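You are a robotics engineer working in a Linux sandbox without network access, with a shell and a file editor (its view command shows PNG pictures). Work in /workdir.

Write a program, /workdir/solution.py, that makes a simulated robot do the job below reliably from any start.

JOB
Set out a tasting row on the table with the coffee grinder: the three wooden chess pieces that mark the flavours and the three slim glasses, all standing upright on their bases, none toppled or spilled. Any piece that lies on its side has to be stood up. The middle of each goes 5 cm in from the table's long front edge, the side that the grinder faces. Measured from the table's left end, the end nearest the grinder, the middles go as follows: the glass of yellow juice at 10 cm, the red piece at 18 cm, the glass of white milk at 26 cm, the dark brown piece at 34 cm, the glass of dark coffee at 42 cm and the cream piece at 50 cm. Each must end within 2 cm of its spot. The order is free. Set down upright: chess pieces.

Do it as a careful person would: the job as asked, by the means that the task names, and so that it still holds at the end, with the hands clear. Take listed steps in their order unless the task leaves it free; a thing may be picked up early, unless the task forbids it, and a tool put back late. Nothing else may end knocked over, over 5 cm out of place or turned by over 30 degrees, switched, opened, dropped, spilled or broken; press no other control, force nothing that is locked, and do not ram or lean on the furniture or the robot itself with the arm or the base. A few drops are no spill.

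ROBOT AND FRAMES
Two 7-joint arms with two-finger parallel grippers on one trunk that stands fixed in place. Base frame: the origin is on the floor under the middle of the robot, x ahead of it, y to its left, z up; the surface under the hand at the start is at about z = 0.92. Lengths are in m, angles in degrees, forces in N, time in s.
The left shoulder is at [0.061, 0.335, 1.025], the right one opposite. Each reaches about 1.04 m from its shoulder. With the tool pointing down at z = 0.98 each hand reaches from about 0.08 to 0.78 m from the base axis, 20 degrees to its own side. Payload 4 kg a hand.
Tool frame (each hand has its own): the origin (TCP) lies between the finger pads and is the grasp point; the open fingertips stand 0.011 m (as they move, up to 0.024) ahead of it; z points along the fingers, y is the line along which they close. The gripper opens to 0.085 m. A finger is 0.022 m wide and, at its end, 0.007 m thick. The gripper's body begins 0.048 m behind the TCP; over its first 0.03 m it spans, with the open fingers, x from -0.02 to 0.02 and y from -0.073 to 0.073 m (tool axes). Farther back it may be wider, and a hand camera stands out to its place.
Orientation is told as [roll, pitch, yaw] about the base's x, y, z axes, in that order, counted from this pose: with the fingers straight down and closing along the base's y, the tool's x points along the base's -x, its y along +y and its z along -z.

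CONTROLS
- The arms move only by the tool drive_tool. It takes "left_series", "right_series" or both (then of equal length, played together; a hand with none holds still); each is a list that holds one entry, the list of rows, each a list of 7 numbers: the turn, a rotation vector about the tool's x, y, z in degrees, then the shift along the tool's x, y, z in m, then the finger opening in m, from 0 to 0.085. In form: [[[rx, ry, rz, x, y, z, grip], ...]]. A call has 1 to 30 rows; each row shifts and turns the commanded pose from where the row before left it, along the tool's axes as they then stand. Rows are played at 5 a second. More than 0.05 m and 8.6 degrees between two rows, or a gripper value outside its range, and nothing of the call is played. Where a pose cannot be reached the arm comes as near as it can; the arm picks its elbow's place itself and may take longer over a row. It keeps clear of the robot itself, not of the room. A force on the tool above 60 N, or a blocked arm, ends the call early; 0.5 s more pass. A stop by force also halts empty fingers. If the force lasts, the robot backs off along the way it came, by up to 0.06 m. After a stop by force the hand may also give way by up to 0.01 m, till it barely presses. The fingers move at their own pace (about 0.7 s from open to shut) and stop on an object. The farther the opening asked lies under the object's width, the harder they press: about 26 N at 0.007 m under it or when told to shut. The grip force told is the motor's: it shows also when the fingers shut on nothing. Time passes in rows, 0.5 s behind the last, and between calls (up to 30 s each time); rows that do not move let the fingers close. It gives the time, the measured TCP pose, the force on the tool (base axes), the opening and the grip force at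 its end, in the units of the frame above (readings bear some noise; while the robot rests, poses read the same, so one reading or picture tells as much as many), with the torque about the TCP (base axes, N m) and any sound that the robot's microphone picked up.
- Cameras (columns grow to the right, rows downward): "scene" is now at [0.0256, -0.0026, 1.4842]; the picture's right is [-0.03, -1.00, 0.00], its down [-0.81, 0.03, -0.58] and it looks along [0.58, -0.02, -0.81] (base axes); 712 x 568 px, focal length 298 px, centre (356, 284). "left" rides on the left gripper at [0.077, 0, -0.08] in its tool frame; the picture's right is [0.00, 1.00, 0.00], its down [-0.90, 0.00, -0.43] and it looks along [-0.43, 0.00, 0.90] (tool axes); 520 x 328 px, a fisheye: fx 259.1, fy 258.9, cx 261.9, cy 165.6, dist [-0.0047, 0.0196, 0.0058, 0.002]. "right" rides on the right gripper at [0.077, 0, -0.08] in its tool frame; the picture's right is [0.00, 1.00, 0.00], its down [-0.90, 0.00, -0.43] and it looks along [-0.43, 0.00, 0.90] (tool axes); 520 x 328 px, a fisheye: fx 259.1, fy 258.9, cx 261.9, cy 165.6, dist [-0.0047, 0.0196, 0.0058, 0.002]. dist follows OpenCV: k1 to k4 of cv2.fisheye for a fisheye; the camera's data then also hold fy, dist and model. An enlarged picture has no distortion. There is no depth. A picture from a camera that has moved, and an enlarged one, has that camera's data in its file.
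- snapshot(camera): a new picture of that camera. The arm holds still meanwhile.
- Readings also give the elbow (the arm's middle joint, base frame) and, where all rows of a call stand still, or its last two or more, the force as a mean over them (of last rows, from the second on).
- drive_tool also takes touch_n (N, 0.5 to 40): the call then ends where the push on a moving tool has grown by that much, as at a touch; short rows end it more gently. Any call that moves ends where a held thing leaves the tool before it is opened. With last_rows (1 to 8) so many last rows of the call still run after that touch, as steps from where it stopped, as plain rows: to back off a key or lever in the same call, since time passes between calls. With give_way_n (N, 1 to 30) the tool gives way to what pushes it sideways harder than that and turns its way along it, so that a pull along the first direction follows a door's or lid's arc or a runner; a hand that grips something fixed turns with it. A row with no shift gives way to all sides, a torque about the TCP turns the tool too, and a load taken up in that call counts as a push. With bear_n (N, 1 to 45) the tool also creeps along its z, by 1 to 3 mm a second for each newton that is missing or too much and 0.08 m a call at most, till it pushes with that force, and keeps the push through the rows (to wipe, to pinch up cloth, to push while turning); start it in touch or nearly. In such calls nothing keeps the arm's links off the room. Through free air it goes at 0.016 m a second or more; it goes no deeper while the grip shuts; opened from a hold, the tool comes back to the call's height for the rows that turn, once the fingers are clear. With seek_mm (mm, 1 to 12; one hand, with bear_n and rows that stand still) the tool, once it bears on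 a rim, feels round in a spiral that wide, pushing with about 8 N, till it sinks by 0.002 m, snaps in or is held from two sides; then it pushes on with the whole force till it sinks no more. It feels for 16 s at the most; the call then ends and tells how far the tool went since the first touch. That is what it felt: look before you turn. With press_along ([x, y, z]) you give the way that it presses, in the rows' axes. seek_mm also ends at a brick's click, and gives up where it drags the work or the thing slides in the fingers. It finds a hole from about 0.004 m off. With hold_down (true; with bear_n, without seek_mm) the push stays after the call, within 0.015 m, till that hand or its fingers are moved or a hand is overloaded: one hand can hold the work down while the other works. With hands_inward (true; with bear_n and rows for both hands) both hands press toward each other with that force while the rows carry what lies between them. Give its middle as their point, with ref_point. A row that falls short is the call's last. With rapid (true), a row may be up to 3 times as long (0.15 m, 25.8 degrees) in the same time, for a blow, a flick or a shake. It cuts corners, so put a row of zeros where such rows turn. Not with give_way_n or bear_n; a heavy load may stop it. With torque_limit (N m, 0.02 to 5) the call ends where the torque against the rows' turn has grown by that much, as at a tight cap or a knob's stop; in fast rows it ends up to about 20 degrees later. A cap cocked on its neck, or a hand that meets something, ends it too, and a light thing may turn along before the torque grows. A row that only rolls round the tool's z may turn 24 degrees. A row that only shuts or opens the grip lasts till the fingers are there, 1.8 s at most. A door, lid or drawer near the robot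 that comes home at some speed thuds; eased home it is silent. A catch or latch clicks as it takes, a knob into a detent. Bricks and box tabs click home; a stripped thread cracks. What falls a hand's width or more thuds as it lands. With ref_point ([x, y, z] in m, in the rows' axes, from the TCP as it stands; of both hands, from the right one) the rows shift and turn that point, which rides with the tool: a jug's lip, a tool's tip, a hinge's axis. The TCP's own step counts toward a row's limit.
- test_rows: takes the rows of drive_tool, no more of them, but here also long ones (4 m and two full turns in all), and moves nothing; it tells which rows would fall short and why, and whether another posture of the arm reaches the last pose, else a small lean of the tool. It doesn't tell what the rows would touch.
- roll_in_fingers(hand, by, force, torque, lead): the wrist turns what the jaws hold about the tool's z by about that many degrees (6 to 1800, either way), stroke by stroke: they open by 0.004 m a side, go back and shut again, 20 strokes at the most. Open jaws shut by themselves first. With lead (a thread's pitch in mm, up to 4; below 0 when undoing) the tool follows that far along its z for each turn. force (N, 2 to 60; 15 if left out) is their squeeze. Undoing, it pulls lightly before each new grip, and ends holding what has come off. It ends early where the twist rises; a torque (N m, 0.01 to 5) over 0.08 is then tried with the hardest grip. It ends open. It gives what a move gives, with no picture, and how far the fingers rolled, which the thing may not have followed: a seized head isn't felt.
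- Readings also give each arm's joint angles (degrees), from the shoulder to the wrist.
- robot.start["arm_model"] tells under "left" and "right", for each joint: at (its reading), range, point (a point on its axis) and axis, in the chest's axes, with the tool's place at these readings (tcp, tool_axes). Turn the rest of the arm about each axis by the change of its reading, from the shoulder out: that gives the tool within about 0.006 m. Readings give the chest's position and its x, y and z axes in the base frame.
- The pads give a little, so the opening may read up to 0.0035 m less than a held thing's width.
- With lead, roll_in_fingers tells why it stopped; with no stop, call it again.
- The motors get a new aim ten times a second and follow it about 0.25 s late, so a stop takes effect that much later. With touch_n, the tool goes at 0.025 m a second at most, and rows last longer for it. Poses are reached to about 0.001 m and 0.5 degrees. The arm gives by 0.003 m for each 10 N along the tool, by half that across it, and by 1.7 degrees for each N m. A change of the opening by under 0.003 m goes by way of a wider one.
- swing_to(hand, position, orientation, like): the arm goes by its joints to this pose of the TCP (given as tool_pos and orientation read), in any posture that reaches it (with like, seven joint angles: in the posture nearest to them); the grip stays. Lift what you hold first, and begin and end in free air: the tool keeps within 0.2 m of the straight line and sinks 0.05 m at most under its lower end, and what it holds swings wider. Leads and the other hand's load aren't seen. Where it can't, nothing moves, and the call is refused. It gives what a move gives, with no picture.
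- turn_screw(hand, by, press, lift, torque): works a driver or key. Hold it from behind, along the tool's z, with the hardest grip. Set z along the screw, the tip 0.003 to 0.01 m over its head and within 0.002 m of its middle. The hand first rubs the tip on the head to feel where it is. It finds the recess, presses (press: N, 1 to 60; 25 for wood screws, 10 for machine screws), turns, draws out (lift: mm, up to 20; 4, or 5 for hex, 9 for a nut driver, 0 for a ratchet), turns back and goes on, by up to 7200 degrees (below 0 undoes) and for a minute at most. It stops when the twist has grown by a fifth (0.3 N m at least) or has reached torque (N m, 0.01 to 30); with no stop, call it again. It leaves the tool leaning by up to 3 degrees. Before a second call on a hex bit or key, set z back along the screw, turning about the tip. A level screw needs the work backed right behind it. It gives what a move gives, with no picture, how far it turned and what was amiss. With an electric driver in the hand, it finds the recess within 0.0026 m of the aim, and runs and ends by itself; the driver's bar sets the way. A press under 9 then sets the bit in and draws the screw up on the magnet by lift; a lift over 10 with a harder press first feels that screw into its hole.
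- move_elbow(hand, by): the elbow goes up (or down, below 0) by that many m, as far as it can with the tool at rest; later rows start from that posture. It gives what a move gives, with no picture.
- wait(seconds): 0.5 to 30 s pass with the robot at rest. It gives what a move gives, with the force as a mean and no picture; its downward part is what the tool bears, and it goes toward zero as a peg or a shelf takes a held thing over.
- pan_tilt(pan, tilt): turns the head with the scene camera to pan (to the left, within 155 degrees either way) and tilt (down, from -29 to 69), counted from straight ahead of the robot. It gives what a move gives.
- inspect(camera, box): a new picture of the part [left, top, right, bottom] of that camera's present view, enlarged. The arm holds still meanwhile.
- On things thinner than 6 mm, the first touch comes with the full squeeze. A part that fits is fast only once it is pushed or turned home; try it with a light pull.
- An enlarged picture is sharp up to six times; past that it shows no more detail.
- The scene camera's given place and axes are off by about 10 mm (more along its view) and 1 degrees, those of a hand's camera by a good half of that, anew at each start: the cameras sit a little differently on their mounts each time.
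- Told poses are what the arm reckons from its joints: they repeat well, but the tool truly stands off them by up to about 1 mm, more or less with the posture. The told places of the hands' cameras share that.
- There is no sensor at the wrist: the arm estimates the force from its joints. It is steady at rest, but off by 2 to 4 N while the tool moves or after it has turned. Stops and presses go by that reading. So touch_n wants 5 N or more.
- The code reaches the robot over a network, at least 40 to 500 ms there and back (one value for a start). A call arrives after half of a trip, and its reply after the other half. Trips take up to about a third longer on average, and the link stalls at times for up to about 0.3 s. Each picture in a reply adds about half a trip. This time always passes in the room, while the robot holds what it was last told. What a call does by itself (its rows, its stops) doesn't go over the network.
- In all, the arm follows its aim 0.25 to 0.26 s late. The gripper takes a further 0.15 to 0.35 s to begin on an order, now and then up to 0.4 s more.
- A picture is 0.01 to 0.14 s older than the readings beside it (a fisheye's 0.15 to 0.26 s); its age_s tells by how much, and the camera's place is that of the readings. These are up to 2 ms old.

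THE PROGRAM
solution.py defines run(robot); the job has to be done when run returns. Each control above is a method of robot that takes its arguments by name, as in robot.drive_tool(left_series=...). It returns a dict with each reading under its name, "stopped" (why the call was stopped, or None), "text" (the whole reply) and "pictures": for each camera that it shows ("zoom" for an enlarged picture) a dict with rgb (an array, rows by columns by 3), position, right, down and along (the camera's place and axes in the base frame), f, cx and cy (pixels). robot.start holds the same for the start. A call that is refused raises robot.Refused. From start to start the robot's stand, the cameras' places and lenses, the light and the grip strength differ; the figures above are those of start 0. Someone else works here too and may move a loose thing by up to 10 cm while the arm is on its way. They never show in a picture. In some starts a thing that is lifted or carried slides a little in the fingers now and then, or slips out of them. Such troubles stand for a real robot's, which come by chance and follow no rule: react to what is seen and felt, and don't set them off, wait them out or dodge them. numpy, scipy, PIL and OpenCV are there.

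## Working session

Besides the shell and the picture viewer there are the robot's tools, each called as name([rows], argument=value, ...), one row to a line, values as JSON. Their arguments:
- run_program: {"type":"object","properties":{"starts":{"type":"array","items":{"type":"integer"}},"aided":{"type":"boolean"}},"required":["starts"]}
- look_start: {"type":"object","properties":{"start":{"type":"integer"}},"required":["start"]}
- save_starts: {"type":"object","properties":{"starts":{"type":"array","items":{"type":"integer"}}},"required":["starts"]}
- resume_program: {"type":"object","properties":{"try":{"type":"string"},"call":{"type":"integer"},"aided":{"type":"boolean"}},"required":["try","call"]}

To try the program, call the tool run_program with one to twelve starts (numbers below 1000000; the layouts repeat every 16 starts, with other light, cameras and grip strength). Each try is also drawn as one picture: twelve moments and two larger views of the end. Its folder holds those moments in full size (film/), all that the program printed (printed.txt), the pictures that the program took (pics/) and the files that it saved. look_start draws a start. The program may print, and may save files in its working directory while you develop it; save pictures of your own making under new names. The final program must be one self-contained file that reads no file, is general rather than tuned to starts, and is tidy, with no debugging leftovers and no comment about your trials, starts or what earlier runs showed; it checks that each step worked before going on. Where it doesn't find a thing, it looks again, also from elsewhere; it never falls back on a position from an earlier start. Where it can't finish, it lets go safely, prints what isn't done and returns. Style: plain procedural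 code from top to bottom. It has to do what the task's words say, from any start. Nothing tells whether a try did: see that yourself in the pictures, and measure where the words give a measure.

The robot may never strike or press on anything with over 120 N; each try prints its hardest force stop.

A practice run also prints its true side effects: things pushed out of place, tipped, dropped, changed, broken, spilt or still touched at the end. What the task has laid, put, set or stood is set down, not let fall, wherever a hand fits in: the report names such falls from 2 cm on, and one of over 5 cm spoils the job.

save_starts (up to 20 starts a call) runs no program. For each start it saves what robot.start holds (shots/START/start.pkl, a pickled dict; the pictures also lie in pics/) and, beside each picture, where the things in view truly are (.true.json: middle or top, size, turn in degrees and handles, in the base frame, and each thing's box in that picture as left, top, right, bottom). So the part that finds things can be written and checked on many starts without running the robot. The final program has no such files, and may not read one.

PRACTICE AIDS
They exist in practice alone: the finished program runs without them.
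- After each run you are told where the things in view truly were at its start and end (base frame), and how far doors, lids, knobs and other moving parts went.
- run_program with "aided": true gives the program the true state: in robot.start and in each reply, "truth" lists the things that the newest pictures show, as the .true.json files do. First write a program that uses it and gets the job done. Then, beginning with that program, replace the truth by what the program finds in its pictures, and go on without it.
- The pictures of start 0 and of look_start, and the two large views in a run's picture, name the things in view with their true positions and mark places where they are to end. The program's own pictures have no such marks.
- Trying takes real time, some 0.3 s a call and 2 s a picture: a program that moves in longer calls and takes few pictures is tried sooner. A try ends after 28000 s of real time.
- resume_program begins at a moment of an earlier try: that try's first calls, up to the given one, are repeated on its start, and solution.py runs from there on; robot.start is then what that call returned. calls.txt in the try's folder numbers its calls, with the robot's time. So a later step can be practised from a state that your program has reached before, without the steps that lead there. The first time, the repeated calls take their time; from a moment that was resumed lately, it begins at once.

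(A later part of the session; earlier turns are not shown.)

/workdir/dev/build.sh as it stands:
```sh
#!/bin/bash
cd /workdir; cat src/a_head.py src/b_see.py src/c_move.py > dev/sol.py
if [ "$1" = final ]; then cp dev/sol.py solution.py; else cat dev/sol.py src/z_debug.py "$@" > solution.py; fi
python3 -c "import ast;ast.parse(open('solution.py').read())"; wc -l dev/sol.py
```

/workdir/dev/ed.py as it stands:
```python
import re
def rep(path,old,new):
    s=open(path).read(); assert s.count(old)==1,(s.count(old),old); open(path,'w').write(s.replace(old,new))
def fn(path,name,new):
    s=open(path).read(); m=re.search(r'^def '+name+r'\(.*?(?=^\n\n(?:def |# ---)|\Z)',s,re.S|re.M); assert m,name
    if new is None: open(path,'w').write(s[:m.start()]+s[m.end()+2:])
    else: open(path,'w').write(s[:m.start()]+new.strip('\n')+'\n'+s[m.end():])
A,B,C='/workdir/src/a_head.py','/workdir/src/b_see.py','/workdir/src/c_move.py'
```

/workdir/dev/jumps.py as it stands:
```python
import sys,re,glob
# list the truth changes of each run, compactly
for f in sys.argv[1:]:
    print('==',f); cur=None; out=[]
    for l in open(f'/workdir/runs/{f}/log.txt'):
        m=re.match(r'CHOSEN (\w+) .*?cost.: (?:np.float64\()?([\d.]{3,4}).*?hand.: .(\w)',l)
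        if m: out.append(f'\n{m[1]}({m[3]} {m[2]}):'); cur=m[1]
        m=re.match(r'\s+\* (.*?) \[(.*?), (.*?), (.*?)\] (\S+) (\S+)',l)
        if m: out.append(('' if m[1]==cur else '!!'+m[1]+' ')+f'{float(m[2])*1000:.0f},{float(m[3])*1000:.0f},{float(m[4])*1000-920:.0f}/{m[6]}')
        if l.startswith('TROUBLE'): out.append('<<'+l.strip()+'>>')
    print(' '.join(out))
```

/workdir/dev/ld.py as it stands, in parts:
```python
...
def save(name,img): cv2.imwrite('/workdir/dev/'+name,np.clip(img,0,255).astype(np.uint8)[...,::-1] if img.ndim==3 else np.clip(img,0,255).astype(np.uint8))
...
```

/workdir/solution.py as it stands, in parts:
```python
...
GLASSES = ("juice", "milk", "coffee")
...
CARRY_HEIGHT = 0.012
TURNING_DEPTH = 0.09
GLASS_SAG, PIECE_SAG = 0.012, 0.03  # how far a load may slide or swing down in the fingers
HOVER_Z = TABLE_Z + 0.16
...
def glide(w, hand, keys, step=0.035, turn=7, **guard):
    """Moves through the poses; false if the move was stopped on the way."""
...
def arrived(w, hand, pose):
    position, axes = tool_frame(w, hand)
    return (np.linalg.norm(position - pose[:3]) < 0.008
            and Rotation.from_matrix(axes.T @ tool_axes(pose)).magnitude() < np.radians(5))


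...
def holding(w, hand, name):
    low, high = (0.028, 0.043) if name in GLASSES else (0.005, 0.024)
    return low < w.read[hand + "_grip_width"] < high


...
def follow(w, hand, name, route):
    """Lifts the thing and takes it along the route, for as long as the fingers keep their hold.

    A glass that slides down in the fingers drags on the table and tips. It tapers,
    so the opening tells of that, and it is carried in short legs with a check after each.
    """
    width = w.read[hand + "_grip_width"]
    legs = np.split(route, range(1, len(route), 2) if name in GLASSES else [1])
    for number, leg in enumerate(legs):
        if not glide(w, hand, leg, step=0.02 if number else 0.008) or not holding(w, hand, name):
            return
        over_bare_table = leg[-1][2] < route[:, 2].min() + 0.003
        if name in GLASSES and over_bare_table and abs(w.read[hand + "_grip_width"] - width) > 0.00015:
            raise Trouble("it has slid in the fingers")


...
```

run_program(starts=[400,401,402], aided=true)

```text
start 400: the program ran to its end; ended at 1087 s after 556 calls; force stops 0; side effects: none; picture: runs/043_start400/film.png
truly, at the start (base frame, m): chess queen middle [0.627, 0.292, 0.928], turned -110.0 degrees; machine table top [0.53, 0.05, 0.92], turned -90.0 degrees; chess bishop middle [0.558, -0.366, 0.931], turned 2.0 degrees; chess bishop middle [0.556, -0.066, 0.928], turned -180.0 degrees; aroma glass middle [0.58, 0.4, 0.969], turned -90.0 degrees; aroma glass middle [0.64, 0.14, 0.969], turned -90.0 degrees; aroma glass middle [0.65, 0.05, 0.969], turned -90.0 degrees; black-handled portafilter middle [0.5, -0.16, 0.941], turned -90.0 degrees; tamping mat middle [0.51, -0.22, 0.923], turned -90.0 degrees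; wood-handled portafilter middle [0.5, -0.275, 0.941], turned -90.0 degrees; knock box middle [0.75, 0.28, 0.967], turned -90.0 degrees; grinder power switch middle [0.775, 0.08, 1.208], turned to 50.0 degrees (shut 0.0, open 50.0)
truly, at the end (base frame, m): chess queen middle [0.442, 0.304, 0.947], turned -115.0 degrees; machine table top [0.53, 0.05, 0.92], turned -90.0 degrees; chess bishop middle [0.442, 0.145, 0.945], turned 84.0 degrees; chess bishop middle [0.44, -0.016, 0.945], turned 111.0 degrees; aroma glass middle [0.442, 0.385, 0.969], turned -91.0 degrees; aroma glass middle [0.442, 0.224, 0.969], turned -93.0 degrees; aroma glass middle [0.441, 0.065, 0.969], turned -40.0 degrees; espresso machine power switch middle [0.497, -0.51, 1.281], turned to 50.0 degrees (shut 0.0, open 50.0); wood-handled portafilter middle [0.5, -0.275, 0.941], turned -90.0 degrees; tamping mat middle [0.51, -0.22, 0.923], turned -90.0 degrees
truly, parts that move: grinder power switch turns from 0 (shut) to 50 (open) degrees: 50 at the start, 50 to 50 on the way, 50 at the end; espresso machine power switch turns from 0 (shut) to 50 (open) degrees: 50 at the start, 50 to 50 on the way, 50 at the end; grind key slides from 0 (shut) to 2 (open) mm: -0 at the start, -0 to -0 on the way, -0 at the end
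Trouble with the glass of milk: it is not where it was last seen
Trouble with the glass of coffee: it has slid in the fingers
Trouble with the red piece: it is not where it was last seen
Trouble with the cream piece: it is not where it was last seen
The tasting row is set out.

start 401: the program ran to its end; ended at 863 s after 509 calls; force stops 0; side effects: none; picture: runs/043_start401/film.png
truly, at the start (base frame, m): chess queen middle [0.627, 0.242, 0.928], turned -110.0 degrees; machine table top [0.53, 0.0, 0.92], turned -90.0 degrees; chess bishop middle [0.558, -0.416, 0.931], turned 2.0 degrees; chess bishop middle [0.556, -0.116, 0.928], turned -180.0 degrees; aroma glass middle [0.58, 0.35, 0.969], turned -90.0 degrees; aroma glass middle [0.64, 0.09, 0.969], turned -90.0 degrees; aroma glass middle [0.65, 0.0, 0.969], turned -90.0 degrees; black-handled portafilter middle [0.5, -0.21, 0.941], turned -90.0 degrees; tamping mat middle [0.51, -0.27, 0.923], turned -90.0 degrees; wood-handled portafilter middle [0.5, -0.325, 0.941], turned -90.0 degrees
truly, at the end (base frame, m): chess queen middle [0.439, 0.253, 0.947], turned -113.0 degrees; machine table top [0.53, 0.0, 0.92], turned -90.0 degrees; chess bishop middle [0.439, 0.094, 0.945], turned 55.0 degrees; chess bishop middle [0.439, -0.066, 0.945], turned 108.0 degrees; aroma glass middle [0.44, 0.334, 0.969], turned -99.0 degrees; aroma glass middle [0.439, 0.174, 0.969], turned -104.0 degrees; aroma glass middle [0.439, 0.014, 0.969], turned -103.0 degrees; espresso machine power switch middle [0.497, -0.56, 1.281], turned to 50.0 degrees (shut 0.0, open 50.0); wood-handled portafilter middle [0.5, -0.325, 0.941], turned -90.0 degrees; tamping mat middle [0.51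, -0.27, 0.923], turned -90.0 degrees; black-handled portafilter middle [0.5, -0.21, 0.941], turned -90.0 degrees
truly, parts that move: espresso machine power switch turns from 0 (shut) to 50 (open) degrees: 50 at the start, 50 to 50 on the way, 50 at the end; grinder power switch turns from 0 (shut) to 50 (open) degrees: 50 at the start, 50 to 50 on the way, 50 at the end; grind key slides from 0 (shut) to 2 (open) mm: -0 at the start, -0 to -0 on the way, -0 at the end
Trouble with the glass of juice: it is not where it was last seen
Trouble with the cream piece: it is not where it was last seen
The tasting row is set out.

start 402: the program ran to its end; ended at 896 s after 499 calls; force stops 0; side effects: none; picture: runs/043_start402/film.png
truly, at the start (base frame, m): chess queen middle [0.677, 0.242, 0.928], turned -110.0 degrees; machine table top [0.58, 0.0, 0.92], turned -90.0 degrees; chess bishop middle [0.608, -0.416, 0.931], turned 2.0 degrees; chess bishop middle [0.606, -0.116, 0.928], turned -180.0 degrees; aroma glass middle [0.63, 0.35, 0.969], turned -90.0 degrees; aroma glass middle [0.69, 0.09, 0.969], turned -90.0 degrees; aroma glass middle [0.7, 0.0, 0.969], turned -90.0 degrees; black-handled portafilter middle [0.55, -0.21, 0.941], turned -90.0 degrees; tamping mat middle [0.56, -0.27, 0.923], turned -90.0 degrees; wood-handled portafilter middle [0.55, -0.325, 0.941], turned -90.0 degrees
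truly, at the end (base frame, m): chess queen middle [0.489, 0.255, 0.947], turned 134.0 degrees; machine table top [0.58, 0.0, 0.92], turned -90.0 degrees; chess bishop middle [0.489, 0.095, 0.945], turned 83.0 degrees; chess bishop middle [0.49, -0.065, 0.945], turned 100.0 degrees; aroma glass middle [0.49, 0.334, 0.969], turned -90.0 degrees; aroma glass middle [0.49, 0.173, 0.969], turned -101.0 degrees; aroma glass middle [0.489, 0.013, 0.969], turned -131.0 degrees; espresso machine power switch middle [0.547, -0.56, 1.281], turned to 50.0 degrees (shut 0.0, open 50.0); wood-handled portafilter middle [0.55, -0.325, 0.941], turned -90.0 degrees
truly, parts that move: espresso machine power switch turns from 0 (shut) to 50 (open) degrees: 50 at the start, 50 to 50 on the way, 50 at the end; grinder power switch turns from 0 (shut) to 50 (open) degrees: 50 at the start, 50 to 50 on the way, 50 at the end; grind key slides from 0 (shut) to 2 (open) mm: -0 at the start, -0 to -0 on the way, -0 at the end
Trouble with the dark piece: it is not where it was last seen
The tasting row is set out.
```

```bash
cd /workdir && python dev/jumps.py 043_start400 043_start401 043_start402 | grep -E "^==|!!" | cut -c1-200; cd dev && python - <<'EOF'
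from ed import *
rep(C,"""    legs = np.split(route, range(1, len(route), 2) if name in GLASSES else [1])
    for number, leg in enumerate(legs):
        if not glide(w, hand, leg, step=0.02 if number else 0.008) or not holding(w, hand, name):
            return
""","""    legs = np.split(route, range(1, len(route), 2 if name in GLASSES else 24))
    for number, leg in enumerate(legs):
        unhindered = glide(w, hand, leg, step=0.02 if number else 0.008)
        if not (unhindered and arrived(w, hand, leg[-1]) and holding(w, hand, name)):
            return
""")
rep(A,"TURNING_DEPTH = 0.09\n","TURNING_DEPTH = 0.09  # how far in from the front edge a piece is turned upright\n")
EOF
./build.sh final; cd .. && python - <<'EOF'
import ast,re
s=open('solution.py').read(); t=ast.parse(s)
names=[n.name for n in t.body if isinstance(n,(ast.FunctionDef,ast.ClassDef))]
for n in t.body:
    if isinstance(n,ast.Assign): names+=[x.id for x in ast.walk(n.targets[0]) if isinstance(x,ast.Name)]
    if isinstance(n,(ast.Import,ast.ImportFrom)): names+=[a.asname or a.name for a in n.names]
print('unused',[n for n in names if len(re.findall(r'\b'+n+r'\b',s))<2],'maxline',max(map(len,s.split('\n'))))
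import solution
EOF
grep -c "truth\|_log\|pickle" solution.py; cp solution.py dev/final_v4.py
```

```text
== 043_start400
coffee(l 0.52): !!dark 496,-381,9/96 !!dark 496,-381,22/96 !!dark 661,-170,22/96 !!dark 490,139,23/96 !!dark 490,139,9/96 !!dark 491,138,8/95 
== 043_start401
milk(l 0.23): !!dark 498,-431,9/96 !!dark 498,-431,21/96 !!dark 651,-282,20/94 !!dark 529,-30,21/94 !!dark 530,-29,8/96 
== 043_start402
juice(l 0.00): !!coffee 647,-6,60/0 !!coffee 626,-3,62/1 !!coffee 605,0,61/0 !!coffee 583,2,61/0 !!coffee 563,4,60/0 !!coffee 542,7,61/0 !!coffee 521,9,61/1 !!coffee 500,13,61/0 !!coffee 489,13,61/0 !
red(l 0.42): !!cream 565,-24,9/95 !!cream 565,-23,21/95 !!cream 544,-63,36/48 !!cream 490,-67,35/0 !!cream 490,-66,25/1 !!cream 490,-65,25/0 
1356 dev/sol.py
unused ['run'] maxline 117
0
```

run_program(starts=[500,501,502,503,504])

```text
start 500: the program ran to its end; ended at 548 s after 306 calls; force stops 0; side effects: none; picture: runs/044_start500/film.png
truly, at the start (base frame, m): chess queen middle [0.627, 0.242, 0.928], turned -110.0 degrees; machine table top [0.53, 0.0, 0.92], turned -90.0 degrees; chess bishop middle [0.558, -0.416, 0.931], turned 2.0 degrees; chess bishop middle [0.556, -0.116, 0.928], turned -180.0 degrees; aroma glass middle [0.58, 0.35, 0.969], turned -90.0 degrees; aroma glass middle [0.64, 0.09, 0.969], turned -90.0 degrees; aroma glass middle [0.65, 0.0, 0.969], turned -90.0 degrees; black-handled portafilter middle [0.5, -0.21, 0.941], turned -90.0 degrees; tamping mat middle [0.51, -0.27, 0.923], turned -90.0 degrees; wood-handled portafilter middle [0.5, -0.325, 0.941], turned -90.0 degrees; knock box middle [0.75, 0.23, 0.967], turned -90.0 degrees; grind key middle [0.797, 0.03, 1.155], slid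 to -0.0 (shut 0.0, open 0.002)
truly, at the end (base frame, m): chess queen middle [0.441, 0.255, 0.947], turned 153.0 degrees; machine table top [0.53, 0.0, 0.92], turned -90.0 degrees; chess bishop middle [0.439, 0.095, 0.945], turned 87.0 degrees; chess bishop middle [0.439, -0.066, 0.945], turned 95.0 degrees; aroma glass middle [0.442, 0.335, 0.969], turned -90.0 degrees; aroma glass middle [0.44, 0.175, 0.969], turned -22.0 degrees; aroma glass middle [0.439, 0.014, 0.969], turned -150.0 degrees; espresso machine power switch middle [0.497, -0.56, 1.281], turned to 50.0 degrees (shut 0.0, open 50.0); wood-handled portafilter middle [0.5, -0.325, 0.941], turned -90.0 degrees; tamping mat middle [0.51, -0.27, 0.923], turned -90.0 degrees; black-handled portafilter middle [0.5, -0.21, 0.941], turned -90.0 degrees
truly, parts that move: grind key slides from 0 (shut) to 2 (open) mm: -0 at the start, -0 to -0 on the way, -0 at the end; espresso machine power switch turns from 0 (shut) to 50 (open) degrees: 50 at the start, 50 to 50 on the way, 50 at the end; grinder power switch turns from 0 (shut) to 50 (open) degrees: 50 at the start, 50 to 50 on the way, 50 at the end
Trouble with the glass of milk: it has slid in the fingers
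The tasting row is set out.

start 501: the program ran to its end; ended at 548 s after 327 calls; force stops 0; side effects: none; picture: runs/044_start501/film.png
truly, at the start (base frame, m): chess queen middle [0.677, 0.242, 0.928], turned -110.0 degrees; machine table top [0.58, 0.0, 0.92], turned -90.0 degrees; chess bishop middle [0.608, -0.416, 0.931], turned 2.0 degrees; chess bishop middle [0.606, -0.116, 0.928], turned -180.0 degrees; aroma glass middle [0.63, 0.35, 0.969], turned -90.0 degrees; aroma glass middle [0.69, 0.09, 0.969], turned -90.0 degrees; aroma glass middle [0.7, 0.0, 0.969], turned -90.0 degrees; black-handled portafilter middle [0.55, -0.21, 0.941], turned -90.0 degrees; tamping mat middle [0.56, -0.27, 0.923], turned -90.0 degrees; wood-handled portafilter middle [0.55, -0.325, 0.941], turned -90.0 degrees
truly, at the end (base frame, m): chess queen middle [0.49, 0.254, 0.947], turned 156.0 degrees; machine table top [0.58, 0.0, 0.92], turned -90.0 degrees; chess bishop middle [0.491, 0.094, 0.945], turned 61.0 degrees; chess bishop middle [0.49, -0.066, 0.945], turned 98.0 degrees; aroma glass middle [0.492, 0.334, 0.969], turned -90.0 degrees; aroma glass middle [0.491, 0.174, 0.969], turned -75.0 degrees; aroma glass middle [0.493, 0.013, 0.969], turned -60.0 degrees; espresso machine power switch middle [0.547, -0.56, 1.281], turned to 50.0 degrees (shut 0.0, open 50.0); wood-handled portafilter middle [0.55, -0.325, 0.941], turned -90.0 degrees
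truly, parts that move: espresso machine power switch turns from 0 (shut) to 50 (open) degrees: 50 at the start, 50 to 50 on the way, 50 at the end; grinder power switch turns from 0 (shut) to 50 (open) degrees: 50 at the start, 50 to 50 on the way, 50 at the end; grind key slides from 0 (shut) to 2 (open) mm: -0 at the start, -0 to -0 on the way, -0 at the end
The tasting row is set out.

start 502: the program ran to its end; ended at 595 s after 283 calls; force stops 0; side effects: none; picture: runs/044_start502/film.png
truly, at the start (base frame, m): chess queen middle [0.627, 0.292, 0.928], turned -110.0 degrees; machine table top [0.53, 0.05, 0.92], turned -90.0 degrees; chess bishop middle [0.558, -0.366, 0.931], turned 2.0 degrees; chess bishop middle [0.556, -0.066, 0.928], turned -180.0 degrees; aroma glass middle [0.58, 0.4, 0.969], turned -90.0 degrees; aroma glass middle [0.64, 0.14, 0.969], turned -90.0 degrees; aroma glass middle [0.65, 0.05, 0.969], turned -90.0 degrees; black-handled portafilter middle [0.5, -0.16, 0.941], turned -90.0 degrees; tamping mat middle [0.51, -0.22, 0.923], turned -90.0 degrees; wood-handled portafilter middle [0.5, -0.275, 0.941], turned -90.0 degrees; grinder power switch middle [0.776, 0.08, 1.208], turned to 50.0 degrees (shut 0.0, open 50.0); grind key middle [0.797, 0.08, 1.155], slid to -0.0 (shut 0.0, open 0.002); knock box middle [0.75, 0.28, 0.967], turned -90.0 degrees; grinder catch tray middle [0.792, 0.08, 0.927], turned -90.0 degrees
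truly, at the end (base frame, m): chess queen middle [0.441, 0.307, 0.947], turned 172.0 degrees; machine table top [0.53, 0.05, 0.92], turned -90.0 degrees; chess bishop middle [0.44, 0.145, 0.945], turned 94.0 degrees; chess bishop middle [0.44, -0.016, 0.945], turned 115.0 degrees; aroma glass middle [0.441, 0.384, 0.969], turned -90.0 degrees; aroma glass middle [0.442, 0.224, 0.969], turned -15.0 degrees; aroma glass middle [0.443, 0.062, 0.969], turned -60.0 degrees; espresso machine power switch middle [0.497, -0.51, 1.281], turned to 50.0 degrees (shut 0.0, open 50.0); wood-handled portafilter middle [0.5, -0.275, 0.941], turned -90.0 degrees; tamping mat middle [0.51, -0.22, 0.923], turned -90.0 degrees
truly, parts that move: grinder power switch turns from 0 (shut) to 50 (open) degrees: 50 at the start, 50 to 50 on the way, 50 at the end; grind key slides from 0 (shut) to 2 (open) mm: -0 at the start, -0 to -0 on the way, -0 at the end; espresso machine power switch turns from 0 (shut) to 50 (open) degrees: 50 at the start, 50 to 50 on the way, 50 at the end
The tasting row is set out.

start 503: the program ran to its end; ended at 605 s after 282 calls; force stops 0; side effects: none; picture: runs/044_start503/film.png
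truly, at the start (base frame, m): chess queen middle [0.627, 0.242, 0.928], turned -110.0 degrees; machine table top [0.53, 0.0, 0.92], turned -90.0 degrees; chess bishop middle [0.558, -0.416, 0.931], turned 2.0 degrees; chess bishop middle [0.556, -0.116, 0.928], turned -180.0 degrees; aroma glass middle [0.58, 0.35, 0.969], turned -90.0 degrees; aroma glass middle [0.64, 0.09, 0.969], turned -90.0 degrees; aroma glass middle [0.65, 0.0, 0.969], turned -90.0 degrees; black-handled portafilter middle [0.5, -0.21, 0.941], turned -90.0 degrees; tamping mat middle [0.51, -0.27, 0.923], turned -90.0 degrees; wood-handled portafilter middle [0.5, -0.325, 0.941], turned -90.0 degrees
truly, at the end (base frame, m): chess queen middle [0.44, 0.251, 0.947], turned 152.0 degrees; machine table top [0.53, 0.0, 0.92], turned -90.0 degrees; chess bishop middle [0.44, 0.092, 0.945], turned 90.0 degrees; chess bishop middle [0.439, -0.065, 0.945], turned 102.0 degrees; aroma glass middle [0.442, 0.334, 0.969], turned -91.0 degrees; aroma glass middle [0.441, 0.174, 0.969], turned -15.0 degrees; aroma glass middle [0.441, 0.015, 0.969], turned -60.0 degrees; espresso machine power switch middle [0.497, -0.56, 1.281], turned to 50.0 degrees (shut 0.0, open 50.0); wood-handled portafilter middle [0.5, -0.325, 0.941], turned -90.0 degrees; tamping mat middle [0.51, -0.27, 0.923], turned -90.0 degrees; black-handled portafilter middle [0.5, -0.21, 0.941], turned -90.0 degrees
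truly, parts that move: espresso machine power switch turns from 0 (shut) to 50 (open) degrees: 50 at the start, 50 to 50 on the way, 50 at the end; grinder power switch turns from 0 (shut) to 50 (open) degrees: 50 at the start, 50 to 50 on the way, 50 at the end; grind key slides from 0 (shut) to 2 (open) mm: -0 at the start, -0 to -0 on the way, -0 at the end
The tasting row is set out.

start 504: the program ran to its end; ended at 574 s after 329 calls; force stops 0; side effects: none; picture: runs/044_start504/film.png
truly, at the start (base frame, m): chess queen middle [0.677, 0.242, 0.928], turned -110.0 degrees; machine table top [0.58, 0.0, 0.92], turned -90.0 degrees; chess bishop middle [0.608, -0.416, 0.931], turned 2.0 degrees; chess bishop middle [0.606, -0.116, 0.928], turned -180.0 degrees; aroma glass middle [0.63, 0.35, 0.969], turned -90.0 degrees; aroma glass middle [0.69, 0.09, 0.969], turned -90.0 degrees; aroma glass middle [0.7, 0.0, 0.969], turned -90.0 degrees; black-handled portafilter middle [0.55, -0.21, 0.941], turned -90.0 degrees; tamping mat middle [0.56, -0.27, 0.923], turned -90.0 degrees; wood-handled portafilter middle [0.55, -0.325, 0.941], turned -90.0 degrees
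truly, at the end (base frame, m): chess queen middle [0.492, 0.255, 0.947], turned 155.0 degrees; machine table top [0.58, 0.0, 0.92], turned -90.0 degrees; chess bishop middle [0.491, 0.095, 0.945], turned 59.0 degrees; chess bishop middle [0.491, -0.065, 0.945], turned 100.0 degrees; aroma glass middle [0.492, 0.335, 0.969], turned -90.0 degrees; aroma glass middle [0.491, 0.175, 0.969], turned -75.0 degrees; aroma glass middle [0.491, 0.015, 0.969], turned -60.0 degrees; wood-handled portafilter middle [0.55, -0.325, 0.941], turned -90.0 degrees
truly, parts that move: grinder power switch turns from 0 (shut) to 50 (open) degrees: 50 at the start, 50 to 50 on the way, 50 at the end; grind key slides from 0 (shut) to 2 (open) mm: -0 at the start, -0 to -0 on the way, -0 at the end
The tasting row is set out.
```

```bash
cd /workdir && cmp solution.py dev/final_v4.py && echo same && wc -l solution.py
```

```text
same
1356 solution.py
```

run_program(starts=[505,506,507,508,509], aided=false)

```text
start 505: the program ran to its end; ended at 670 s after 310 calls; force stops 0; side effects: none; picture: runs/045_start505/film.png
truly, at the start (base frame, m): chess queen middle [0.627, 0.242, 0.928], turned -110.0 degrees; machine table top [0.53, 0.0, 0.92], turned -90.0 degrees; chess bishop middle [0.558, -0.416, 0.931], turned 2.0 degrees; chess bishop middle [0.556, -0.116, 0.928], turned -180.0 degrees; aroma glass middle [0.58, 0.35, 0.969], turned -90.0 degrees; aroma glass middle [0.64, 0.09, 0.969], turned -90.0 degrees; aroma glass middle [0.65, 0.0, 0.969], turned -90.0 degrees; black-handled portafilter middle [0.5, -0.21, 0.941], turned -90.0 degrees; tamping mat middle [0.51, -0.27, 0.923], turned -90.0 degrees; wood-handled portafilter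 middle [0.5, -0.325, 0.941], turned -90.0 degrees; knock box middle [0.75, 0.23, 0.967], turned -90.0 degrees; grinder power switch middle [0.775, 0.03, 1.208], turned to 50.0 degrees (shut 0.0, open 50.0)
truly, at the end (base frame, m): chess queen middle [0.438, 0.253, 0.947], turned 154.0 degrees; machine table top [0.53, 0.0, 0.92], turned -90.0 degrees; chess bishop middle [0.44, 0.094, 0.945], turned 105.0 degrees; chess bishop middle [0.439, -0.066, 0.945], turned 98.0 degrees; aroma glass middle [0.44, 0.334, 0.969], turned -90.0 degrees; aroma glass middle [0.441, 0.173, 0.969], turned -15.0 degrees; aroma glass middle [0.44, 0.014, 0.969], turned -76.0 degrees; wood-handled portafilter middle [0.5, -0.325, 0.941], turned -90.0 degrees; tamping mat middle [0.51, -0.27, 0.923], turned -90.0 degrees; black-handled portafilter middle [0.5, -0.21, 0.941], turned -90.0 degrees
truly, parts that move: grinder power switch turns from 0 (shut) to 50 (open) degrees: 50 at the start, 50 to 50 on the way, 50 at the end; grind key slides from 0 (shut) to 2 (open) mm: -0 at the start, -0 to -0 on the way, -0 at the end
The tasting row is set out.

start 506: the program ran to its end; ended at 578 s after 327 calls; force stops 0; side effects: none; picture: runs/045_start506/film.png
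truly, at the start (base frame, m): chess queen middle [0.677, 0.242, 0.928], turned -110.0 degrees; machine table top [0.58, 0.0, 0.92], turned -90.0 degrees; chess bishop middle [0.608, -0.416, 0.931], turned 2.0 degrees; chess bishop middle [0.606, -0.116, 0.928], turned -180.0 degrees; aroma glass middle [0.63, 0.35, 0.969], turned -90.0 degrees; aroma glass middle [0.69, 0.09, 0.969], turned -90.0 degrees; aroma glass middle [0.7, 0.0, 0.969], turned -90.0 degrees; black-handled portafilter middle [0.55, -0.21, 0.941], turned -90.0 degrees; tamping mat middle [0.56, -0.27, 0.923], turned -90.0 degrees; wood-handled portafilter middle [0.55, -0.325, 0.941], turned -90.0 degrees
truly, at the end (base frame, m): chess queen middle [0.491, 0.256, 0.947], turned 153.0 degrees; machine table top [0.58, 0.0, 0.92], turned -90.0 degrees; chess bishop middle [0.491, 0.095, 0.945], turned 60.0 degrees; chess bishop middle [0.49, -0.064, 0.945], turned 97.0 degrees; aroma glass middle [0.491, 0.335, 0.969], turned -90.0 degrees; aroma glass middle [0.49, 0.174, 0.969], turned -75.0 degrees; aroma glass middle [0.49, 0.015, 0.969], turned -76.0 degrees; espresso machine power switch middle [0.547, -0.56, 1.281], turned to 50.0 degrees (shut 0.0, open 50.0); wood-handled portafilter middle [0.55, -0.325, 0.941], turned -90.0 degrees
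truly, parts that move: espresso machine power switch turns from 0 (shut) to 50 (open) degrees: 50 at the start, 50 to 50 on the way, 50 at the end; grinder power switch turns from 0 (shut) to 50 (open) degrees: 50 at the start, 50 to 50 on the way, 50 at the end; grind key slides from 0 (shut) to 2 (open) mm: -0 at the start, -0 to -0 on the way, -0 at the end
The tasting row is set out.

start 507: the program ran to its end; ended at 593 s after 282 calls; force stops 0; side effects: none; picture: runs/045_start507/film.png
truly, at the start (base frame, m): chess queen middle [0.627, 0.242, 0.928], turned -110.0 degrees; machine table top [0.53, 0.0, 0.92], turned -90.0 degrees; chess bishop middle [0.558, -0.416, 0.931], turned 2.0 degrees; chess bishop middle [0.556, -0.116, 0.928], turned -180.0 degrees; aroma glass middle [0.58, 0.35, 0.969], turned -90.0 degrees; aroma glass middle [0.64, 0.09, 0.969], turned -90.0 degrees; aroma glass middle [0.65, 0.0, 0.969], turned -90.0 degrees; black-handled portafilter middle [0.5, -0.21, 0.941], turned -90.0 degrees; tamping mat middle [0.51, -0.27, 0.923], turned -90.0 degrees; wood-handled portafilter middle [0.5, -0.325, 0.941], turned -90.0 degrees; grinder power switch middle [0.775, 0.03, 1.208], turned to 50.0 degrees (shut 0.0, open 50.0); grind key middle [0.797, 0.03, 1.155], slid to -0.0 (shut 0.0, open 0.002)
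truly, at the end (base frame, m): chess queen middle [0.441, 0.257, 0.947], turned 154.0 degrees; machine table top [0.53, 0.0, 0.92], turned -90.0 degrees; chess bishop middle [0.44, 0.097, 0.945], turned 93.0 degrees; chess bishop middle [0.44, -0.062, 0.945], turned 102.0 degrees; aroma glass middle [0.441, 0.337, 0.969], turned -90.0 degrees; aroma glass middle [0.443, 0.177, 0.969], turned -14.0 degrees; aroma glass middle [0.44, 0.016, 0.969], turned -59.0 degrees; wood-handled portafilter middle [0.5, -0.325, 0.941], turned -90.0 degrees; tamping mat middle [0.51, -0.27, 0.923], turned -90.0 degrees; black-handled portafilter middle [0.5, -0.21, 0.941], turned -90.0 degrees
truly, parts that move: grinder power switch turns from 0 (shut) to 50 (open) degrees: 50 at the start, 50 to 50 on the way, 50 at the end; grind key slides from 0 (shut) to 2 (open) mm: -0 at the start, -0 to -0 on the way, -0 at the end
The tasting row is set out.

start 508: the program ran to its end; ended at 622 s after 327 calls; force stops 0; side effects: none; picture: runs/045_start508/film.png
truly, at the start (base frame, m): chess queen middle [0.677, 0.242, 0.928], turned -110.0 degrees; machine table top [0.58, 0.0, 0.92], turned -90.0 degrees; chess bishop middle [0.608, -0.416, 0.931], turned 2.0 degrees; chess bishop middle [0.606, -0.116, 0.928], turned -180.0 degrees; aroma glass middle [0.63, 0.35, 0.969], turned -90.0 degrees; aroma glass middle [0.69, 0.09, 0.969], turned -90.0 degrees; aroma glass middle [0.7, 0.0, 0.969], turned -90.0 degrees; black-handled portafilter middle [0.55, -0.21, 0.941], turned -90.0 degrees; tamping mat middle [0.56, -0.27, 0.923], turned -90.0 degrees; wood-handled portafilter middle [0.55, -0.325, 0.941], turned -90.0 degrees
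truly, at the end (base frame, m): chess queen middle [0.489, 0.254, 0.947], turned 150.0 degrees; machine table top [0.58, 0.0, 0.92], turned -90.0 degrees; chess bishop middle [0.49, 0.094, 0.945], turned 64.0 degrees; chess bishop middle [0.489, -0.066, 0.945], turned 103.0 degrees; aroma glass middle [0.491, 0.335, 0.969], turned -90.0 degrees; aroma glass middle [0.489, 0.174, 0.969], turned -76.0 degrees; aroma glass middle [0.491, 0.014, 0.969], turned -60.0 degrees; espresso machine power switch middle [0.547, -0.56, 1.281], turned to 50.0 degrees (shut 0.0, open 50.0); wood-handled portafilter middle [0.55, -0.325, 0.941], turned -90.0 degrees
truly, parts that move: espresso machine power switch turns from 0 (shut) to 50 (open) degrees: 50 at the start, 50 to 50 on the way, 50 at the end; grinder power switch turns from 0 (shut) to 50 (open) degrees: 50 at the start, 50 to 50 on the way, 50 at the end; grind key slides from 0 (shut) to 2 (open) mm: -0 at the start, -0 to -0 on the way, -0 at the end
The tasting row is set out.

start 509: the program ran to its end; ended at 559 s after 328 calls; force stops 0; side effects: none; picture: runs/045_start509/film.png
truly, at the start (base frame, m): chess queen middle [0.677, 0.242, 0.928], turned -110.0 degrees; machine table top [0.58, 0.0, 0.92], turned -90.0 degrees; chess bishop middle [0.608, -0.416, 0.931], turned 2.0 degrees; chess bishop middle [0.606, -0.116, 0.928], turned -180.0 degrees; aroma glass middle [0.63, 0.35, 0.969], turned -90.0 degrees; aroma glass middle [0.69, 0.09, 0.969], turned -90.0 degrees; aroma glass middle [0.7, 0.0, 0.969], turned -90.0 degrees; black-handled portafilter middle [0.55, -0.21, 0.941], turned -90.0 degrees; tamping mat middle [0.56, -0.27, 0.923], turned -90.0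 degrees; wood-handled portafilter middle [0.55, -0.325, 0.941], turned -90.0 degrees
truly, at the end (base frame, m): chess queen middle [0.489, 0.255, 0.947], turned 153.0 degrees; machine table top [0.58, 0.0, 0.92], turned -90.0 degrees; chess bishop middle [0.487, 0.095, 0.945], turned 62.0 degrees; chess bishop middle [0.491, -0.064, 0.945], turned 98.0 degrees; aroma glass middle [0.491, 0.335, 0.969], turned -90.0 degrees; aroma glass middle [0.49, 0.176, 0.969], turned -76.0 degrees; aroma glass middle [0.489, 0.016, 0.969], turned -60.0 degrees; wood-handled portafilter middle [0.55, -0.325, 0.941], turned -90.0 degrees
truly, parts that move: grinder power switch turns from 0 (shut) to 50 (open) degrees: 50 at the start, 50 to 50 on the way, 50 at the end; grind key slides from 0 (shut) to 2 (open) mm: -0 at the start, -0 to -0 on the way, -0 at the end
The tasting row is set out.
```

View /workdir/runs/045_start505/film.png

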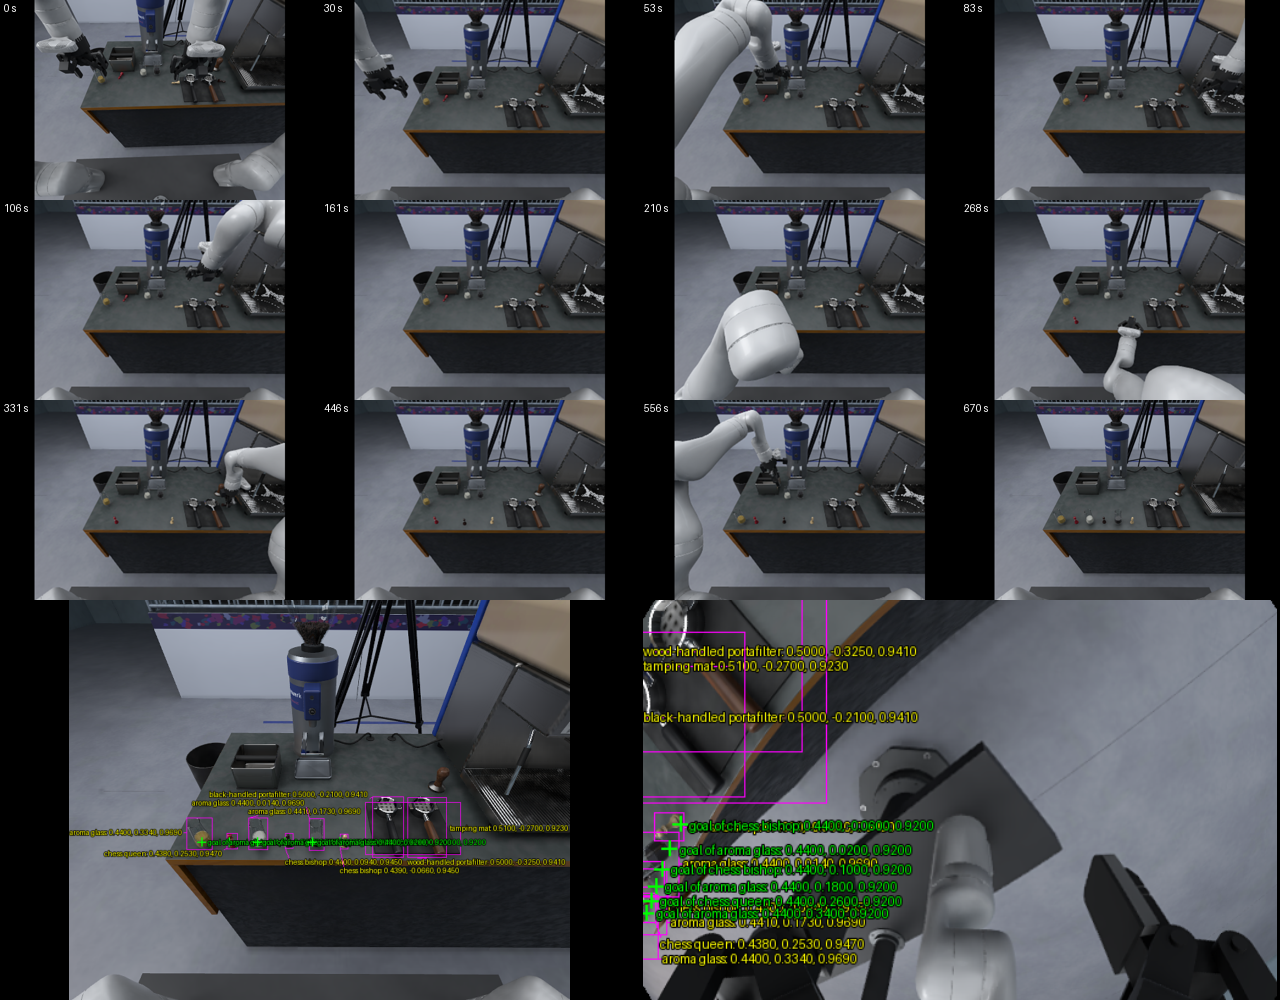

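```bash
cd /workdir && ls runs | tail -12; for d in runs/04[45]_start50*; do echo "== $d"; cat $d/printed.txt; done; ls runs/045_start505; head -c 1500 runs/045_start505/calls.txt; echo; cat dev/jumps.py | head -40; grep -n "print(" solution.py
```

```text
043_start401
043_start402
044_start500
044_start501
044_start502
044_start503
044_start504
045_start505
045_start506
045_start507
045_start508
045_start509
== runs/044_start500
Trouble with the glass of milk: it has slid in the fingers
The tasting row is set out.
== runs/044_start501
The tasting row is set out.
== runs/044_start502
The tasting row is set out.
== runs/044_start503
The tasting row is set out.
== runs/044_start504
The tasting row is set out.
== runs/045_start505
The tasting row is set out.
== runs/045_start506
The tasting row is set out.
== runs/045_start507
The tasting row is set out.
== runs/045_start508
The tasting row is set out.
== runs/045_start509
The tasting row is set out.
calls.txt
film
film.png
pics
printed.txt
solution.py
1 9.1 s swing_to
2 17.3 s swing_to
3 18.8 s pan_tilt
4 20.2 s wait
5 20.6 s snapshot
6 21.6 s inspect
7 22.2 s inspect
8 29.7 s swing_to
9 31.9 s drive_tool
10 33.3 s wait
11 33.7 s snapshot
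12 36.0 s drive_tool
13 37.4 s wait
14 37.8 s snapshot
15 40.1 s drive_tool
16 41.5 s wait
17 41.9 s snapshot
18 44.7 s drive_tool
19 46.1 s wait
20 46.5 s snapshot
21 48.6 s drive_tool
22 50.0 s wait
23 50.4 s snapshot
24 53.1 s drive_tool
25 54.4 s wait
26 54.8 s snapshot
27 57.7 s drive_tool
28 59.1 s wait
29 59.5 s snapshot
30 61.6 s drive_tool
31 63.0 s wait
32 63.4 s snapshot
33 65.7 s drive_tool
34 67.1 s wait
35 67.5 s snapshot
36 68.9 s drive_tool
37 71.8 s drive_tool
38 77.9 s swing_to
39 83.1 s swing_to
40 85.4 s drive_tool
41 86.8 s wait
42 87.2 s snapshot
43 89.2 s drive_tool
44 90.6 s wait
45 91.0 s snapshot
46 93.2 s drive_tool
47 94.6 s wait
48 95.0 s snapshot
49 98.0 s drive_tool
50 99.4 s wait
51 99.8 s snapshot
52 101.8 s drive_tool
53 103.3 s wait
54 103.7 s snapshot
55 106.1 s drive_tool
56 107.5 s wait
57 107.9 s snapshot
58 111.0 s drive_tool
59 112.3 s wait
60 112.7 s snapshot
61 114.8 s drive_tool
62 116.2 s wait
63 116.6 s snapshot
64 119.0 s drive_tool
65 120.3 s wait
66 120.7 s snapshot
67 122.2 s drive_tool
68 124.7 s drive_tool
69 130.5 s swing_to
70 160.9 s inspect
71 161.5 s inspect
72 168.2 s swing_to
73 168.6 s test_rows
74 175.2 s drive_tool
75 176.6 s wait
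76 177.0 s snapshot
77 177.6 s inspect
78 178.2 s inspect
79 180.6 s wait
80 181.0 s inspect
81 18
import sys,re,glob
# list the truth changes of each run, compactly
for f in sys.argv[1:]:
    print('==',f); cur=None; out=[]
    for l in open(f'/workdir/runs/{f}/log.txt'):
        m=re.match(r'CHOSEN (\w+) .*?cost.: (?:np.float64\()?([\d.]{3,4}).*?hand.: .(\w)',l)
        if m: out.append(f'\n{m[1]}({m[3]} {m[2]}):'); cur=m[1]
        m=re.match(r'\s+\* (.*?) \[(.*?), (.*?), (.*?)\] (\S+) (\S+)',l)
        if m: out.append(('' if m[1]==cur else '!!'+m[1]+' ')+f'{float(m[2])*1000:.0f},{float(m[3])*1000:.0f},{float(m[4])*1000-920:.0f}/{m[6]}')
        if l.startswith('TROUBLE'): out.append('<<'+l.strip()+'>>')
    print(' '.join(out))
1322:                print(f"Trouble with {label(name)}: {trouble}")
1352:        print(f"Stopping: {trouble}")
1356:    print("Not done: " + ", ".join(map(label, left)) if left else "The tasting row is set out.")
```

```bash
cd /workdir && ls runs/045_start505/film; ls runs/045_start505/pics | grep png | tail -6
python3 - <<'E'
import glob
from PIL import Image, ImageDraw
ims=[]
for d in sorted(glob.glob('runs/04[45]_start50*')):
    f=sorted(p for p in glob.glob(d+'/film/*.png'))
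    f=[p for p in f if Image.open(p).size==(712,568)]
    im=Image.open(f[-1]).convert('RGB').crop((110,270,470,390)).resize((900,300),Image.LANCZOS)
    ImageDraw.Draw(im).text((4,4),d[-3:]+' '+f[-1].split('/')[-1],fill=(255,255,0))
    ims.append(im)
M=Image.new('RGB',(1800,1500))
for i,im in enumerate(ims): M.paste(im,((i%2)*900,(i//2)*300))
M.save('/tmp/ends.png')
import numpy as np
ends={505:(.53,[[.438,.253],[.44,.094],[.439,-.066],[.44,.334],[.441,.173],[.44,.014]]),
506:(.58,[[.491,.256],[.491,.095],[.49,-.064],[.491,.335],[.49,.174],[.49,.015]]),
507:(.53,[[.441,.257],[.44,.097],[.44,-.062],[.441,.337],[.443,.177],[.44,.016]]),
508:(.58,[[.489,.254],[.49,.094],[.489,-.066],[.491,.335],[.489,.174],[.491,.014]]),
509:(.58,[[.489,.255],[.487,.095],[.491,-.064],[.491,.335],[.49,.176],[.489,.016]])}
al=np.array([.18,.34,.50,.10,.26,.42])
for s,(tx,e) in ends.items():
    e=np.array(e)
    print(s,[round(1000*np.hypot(e[:,0]-(tx-.09),e[:,1]-(c-al)).max(),1) for c in (.44,.43)],'mm worst (marks, visible corner)')
E
```

```text
00_0s.png
01_30s.png
02_53s.png
03_83s.png
04_106s.png
05_161s.png
06_210s.png
07_268s.png
08_331s.png
09_446s.png
10_556s.png
11_670s.png
325_zoom.png
326_zoom.png
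328_zoom.png
331_zoom.png
353_zoom.png
354_zoom.pngTraceback (most recent call last):
  File "<stdin>", line 7, in <module>
IndexError: list index out of range
```

View /tmp/ends.png

```text
The path /tmp/ends.png does not exist. Please provide a valid path.
```

```bash
cd /workdir && python3 - <<'E'
import glob
from PIL import Image, ImageDraw
ims=[]
for d in sorted(glob.glob('runs/04[45]_start50*')):
    f=sorted(p for p in glob.glob(d+'/film/*.png'))
    im=Image.open(f[-1]).convert('RGB'); k=im.size[0]/712
    print(d,im.size)
    im=im.crop([int(k*v) for v in (110,270,470,390)]).resize((900,300),Image.LANCZOS)
    ImageDraw.Draw(im).text((4,4),d[-3:]+' '+f[-1].split('/')[-1],fill=(255,255,0))
    ims.append(im)
M=Image.new('RGB',(1800,1500))
for i,im in enumerate(ims): M.paste(im,((i%2)*900,(i//2)*300))
M.save('/tmp/ends.png')
import numpy as np
ends={505:(.53,[[.438,.253],[.44,.094],[.439,-.066],[.44,.334],[.441,.173],[.44,.014]]),
506:(.58,[[.491,.256],[.491,.095],[.49,-.064],[.491,.335],[.49,.174],[.49,.015]]),
507:(.53,[[.441,.257],[.44,.097],[.44,-.062],[.441,.337],[.443,.177],[.44,.016]]),
508:(.58,[[.489,.254],[.49,.094],[.489,-.066],[.491,.335],[.489,.174],[.491,.014]]),
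509:(.58,[[.489,.255],[.487,.095],[.491,-.064],[.491,.335],[.49,.176],[.489,.016]])}
al=np.array([.18,.34,.50,.10,.26,.42])
for s,(tx,e) in ends.items():
    e=np.array(e)
    print(s,[round(1000*np.hypot(e[:,0]-(tx-.09),e[:,1]-(c-al)).max(),1) for c in (.44,.43)],'mm worst (marks, visible corner)')
E
```

```text
runs/044_start500 (640, 400)
runs/044_start501 (640, 400)
runs/044_start502 (640, 400)
runs/044_start503 (640, 400)
runs/044_start504 (640, 400)
runs/045_start505 (640, 400)
runs/045_start506 (640, 400)
runs/045_start507 (640, 400)
runs/045_start508 (640, 400)
runs/045_start509 (640, 400)
505 [np.float64(7.3), np.float64(4.1)] mm worst (marks, visible corner)
506 [np.float64(6.0), np.float64(6.1)] mm worst (marks, visible corner)
507 [np.float64(4.2), np.float64(8.0)] mm worst (marks, visible corner)
508 [np.float64(6.1), np.float64(5.1)] mm worst (marks, visible corner)
509 [np.float64(5.8), np.float64(6.1)] mm worst (marks, visible corner)
```

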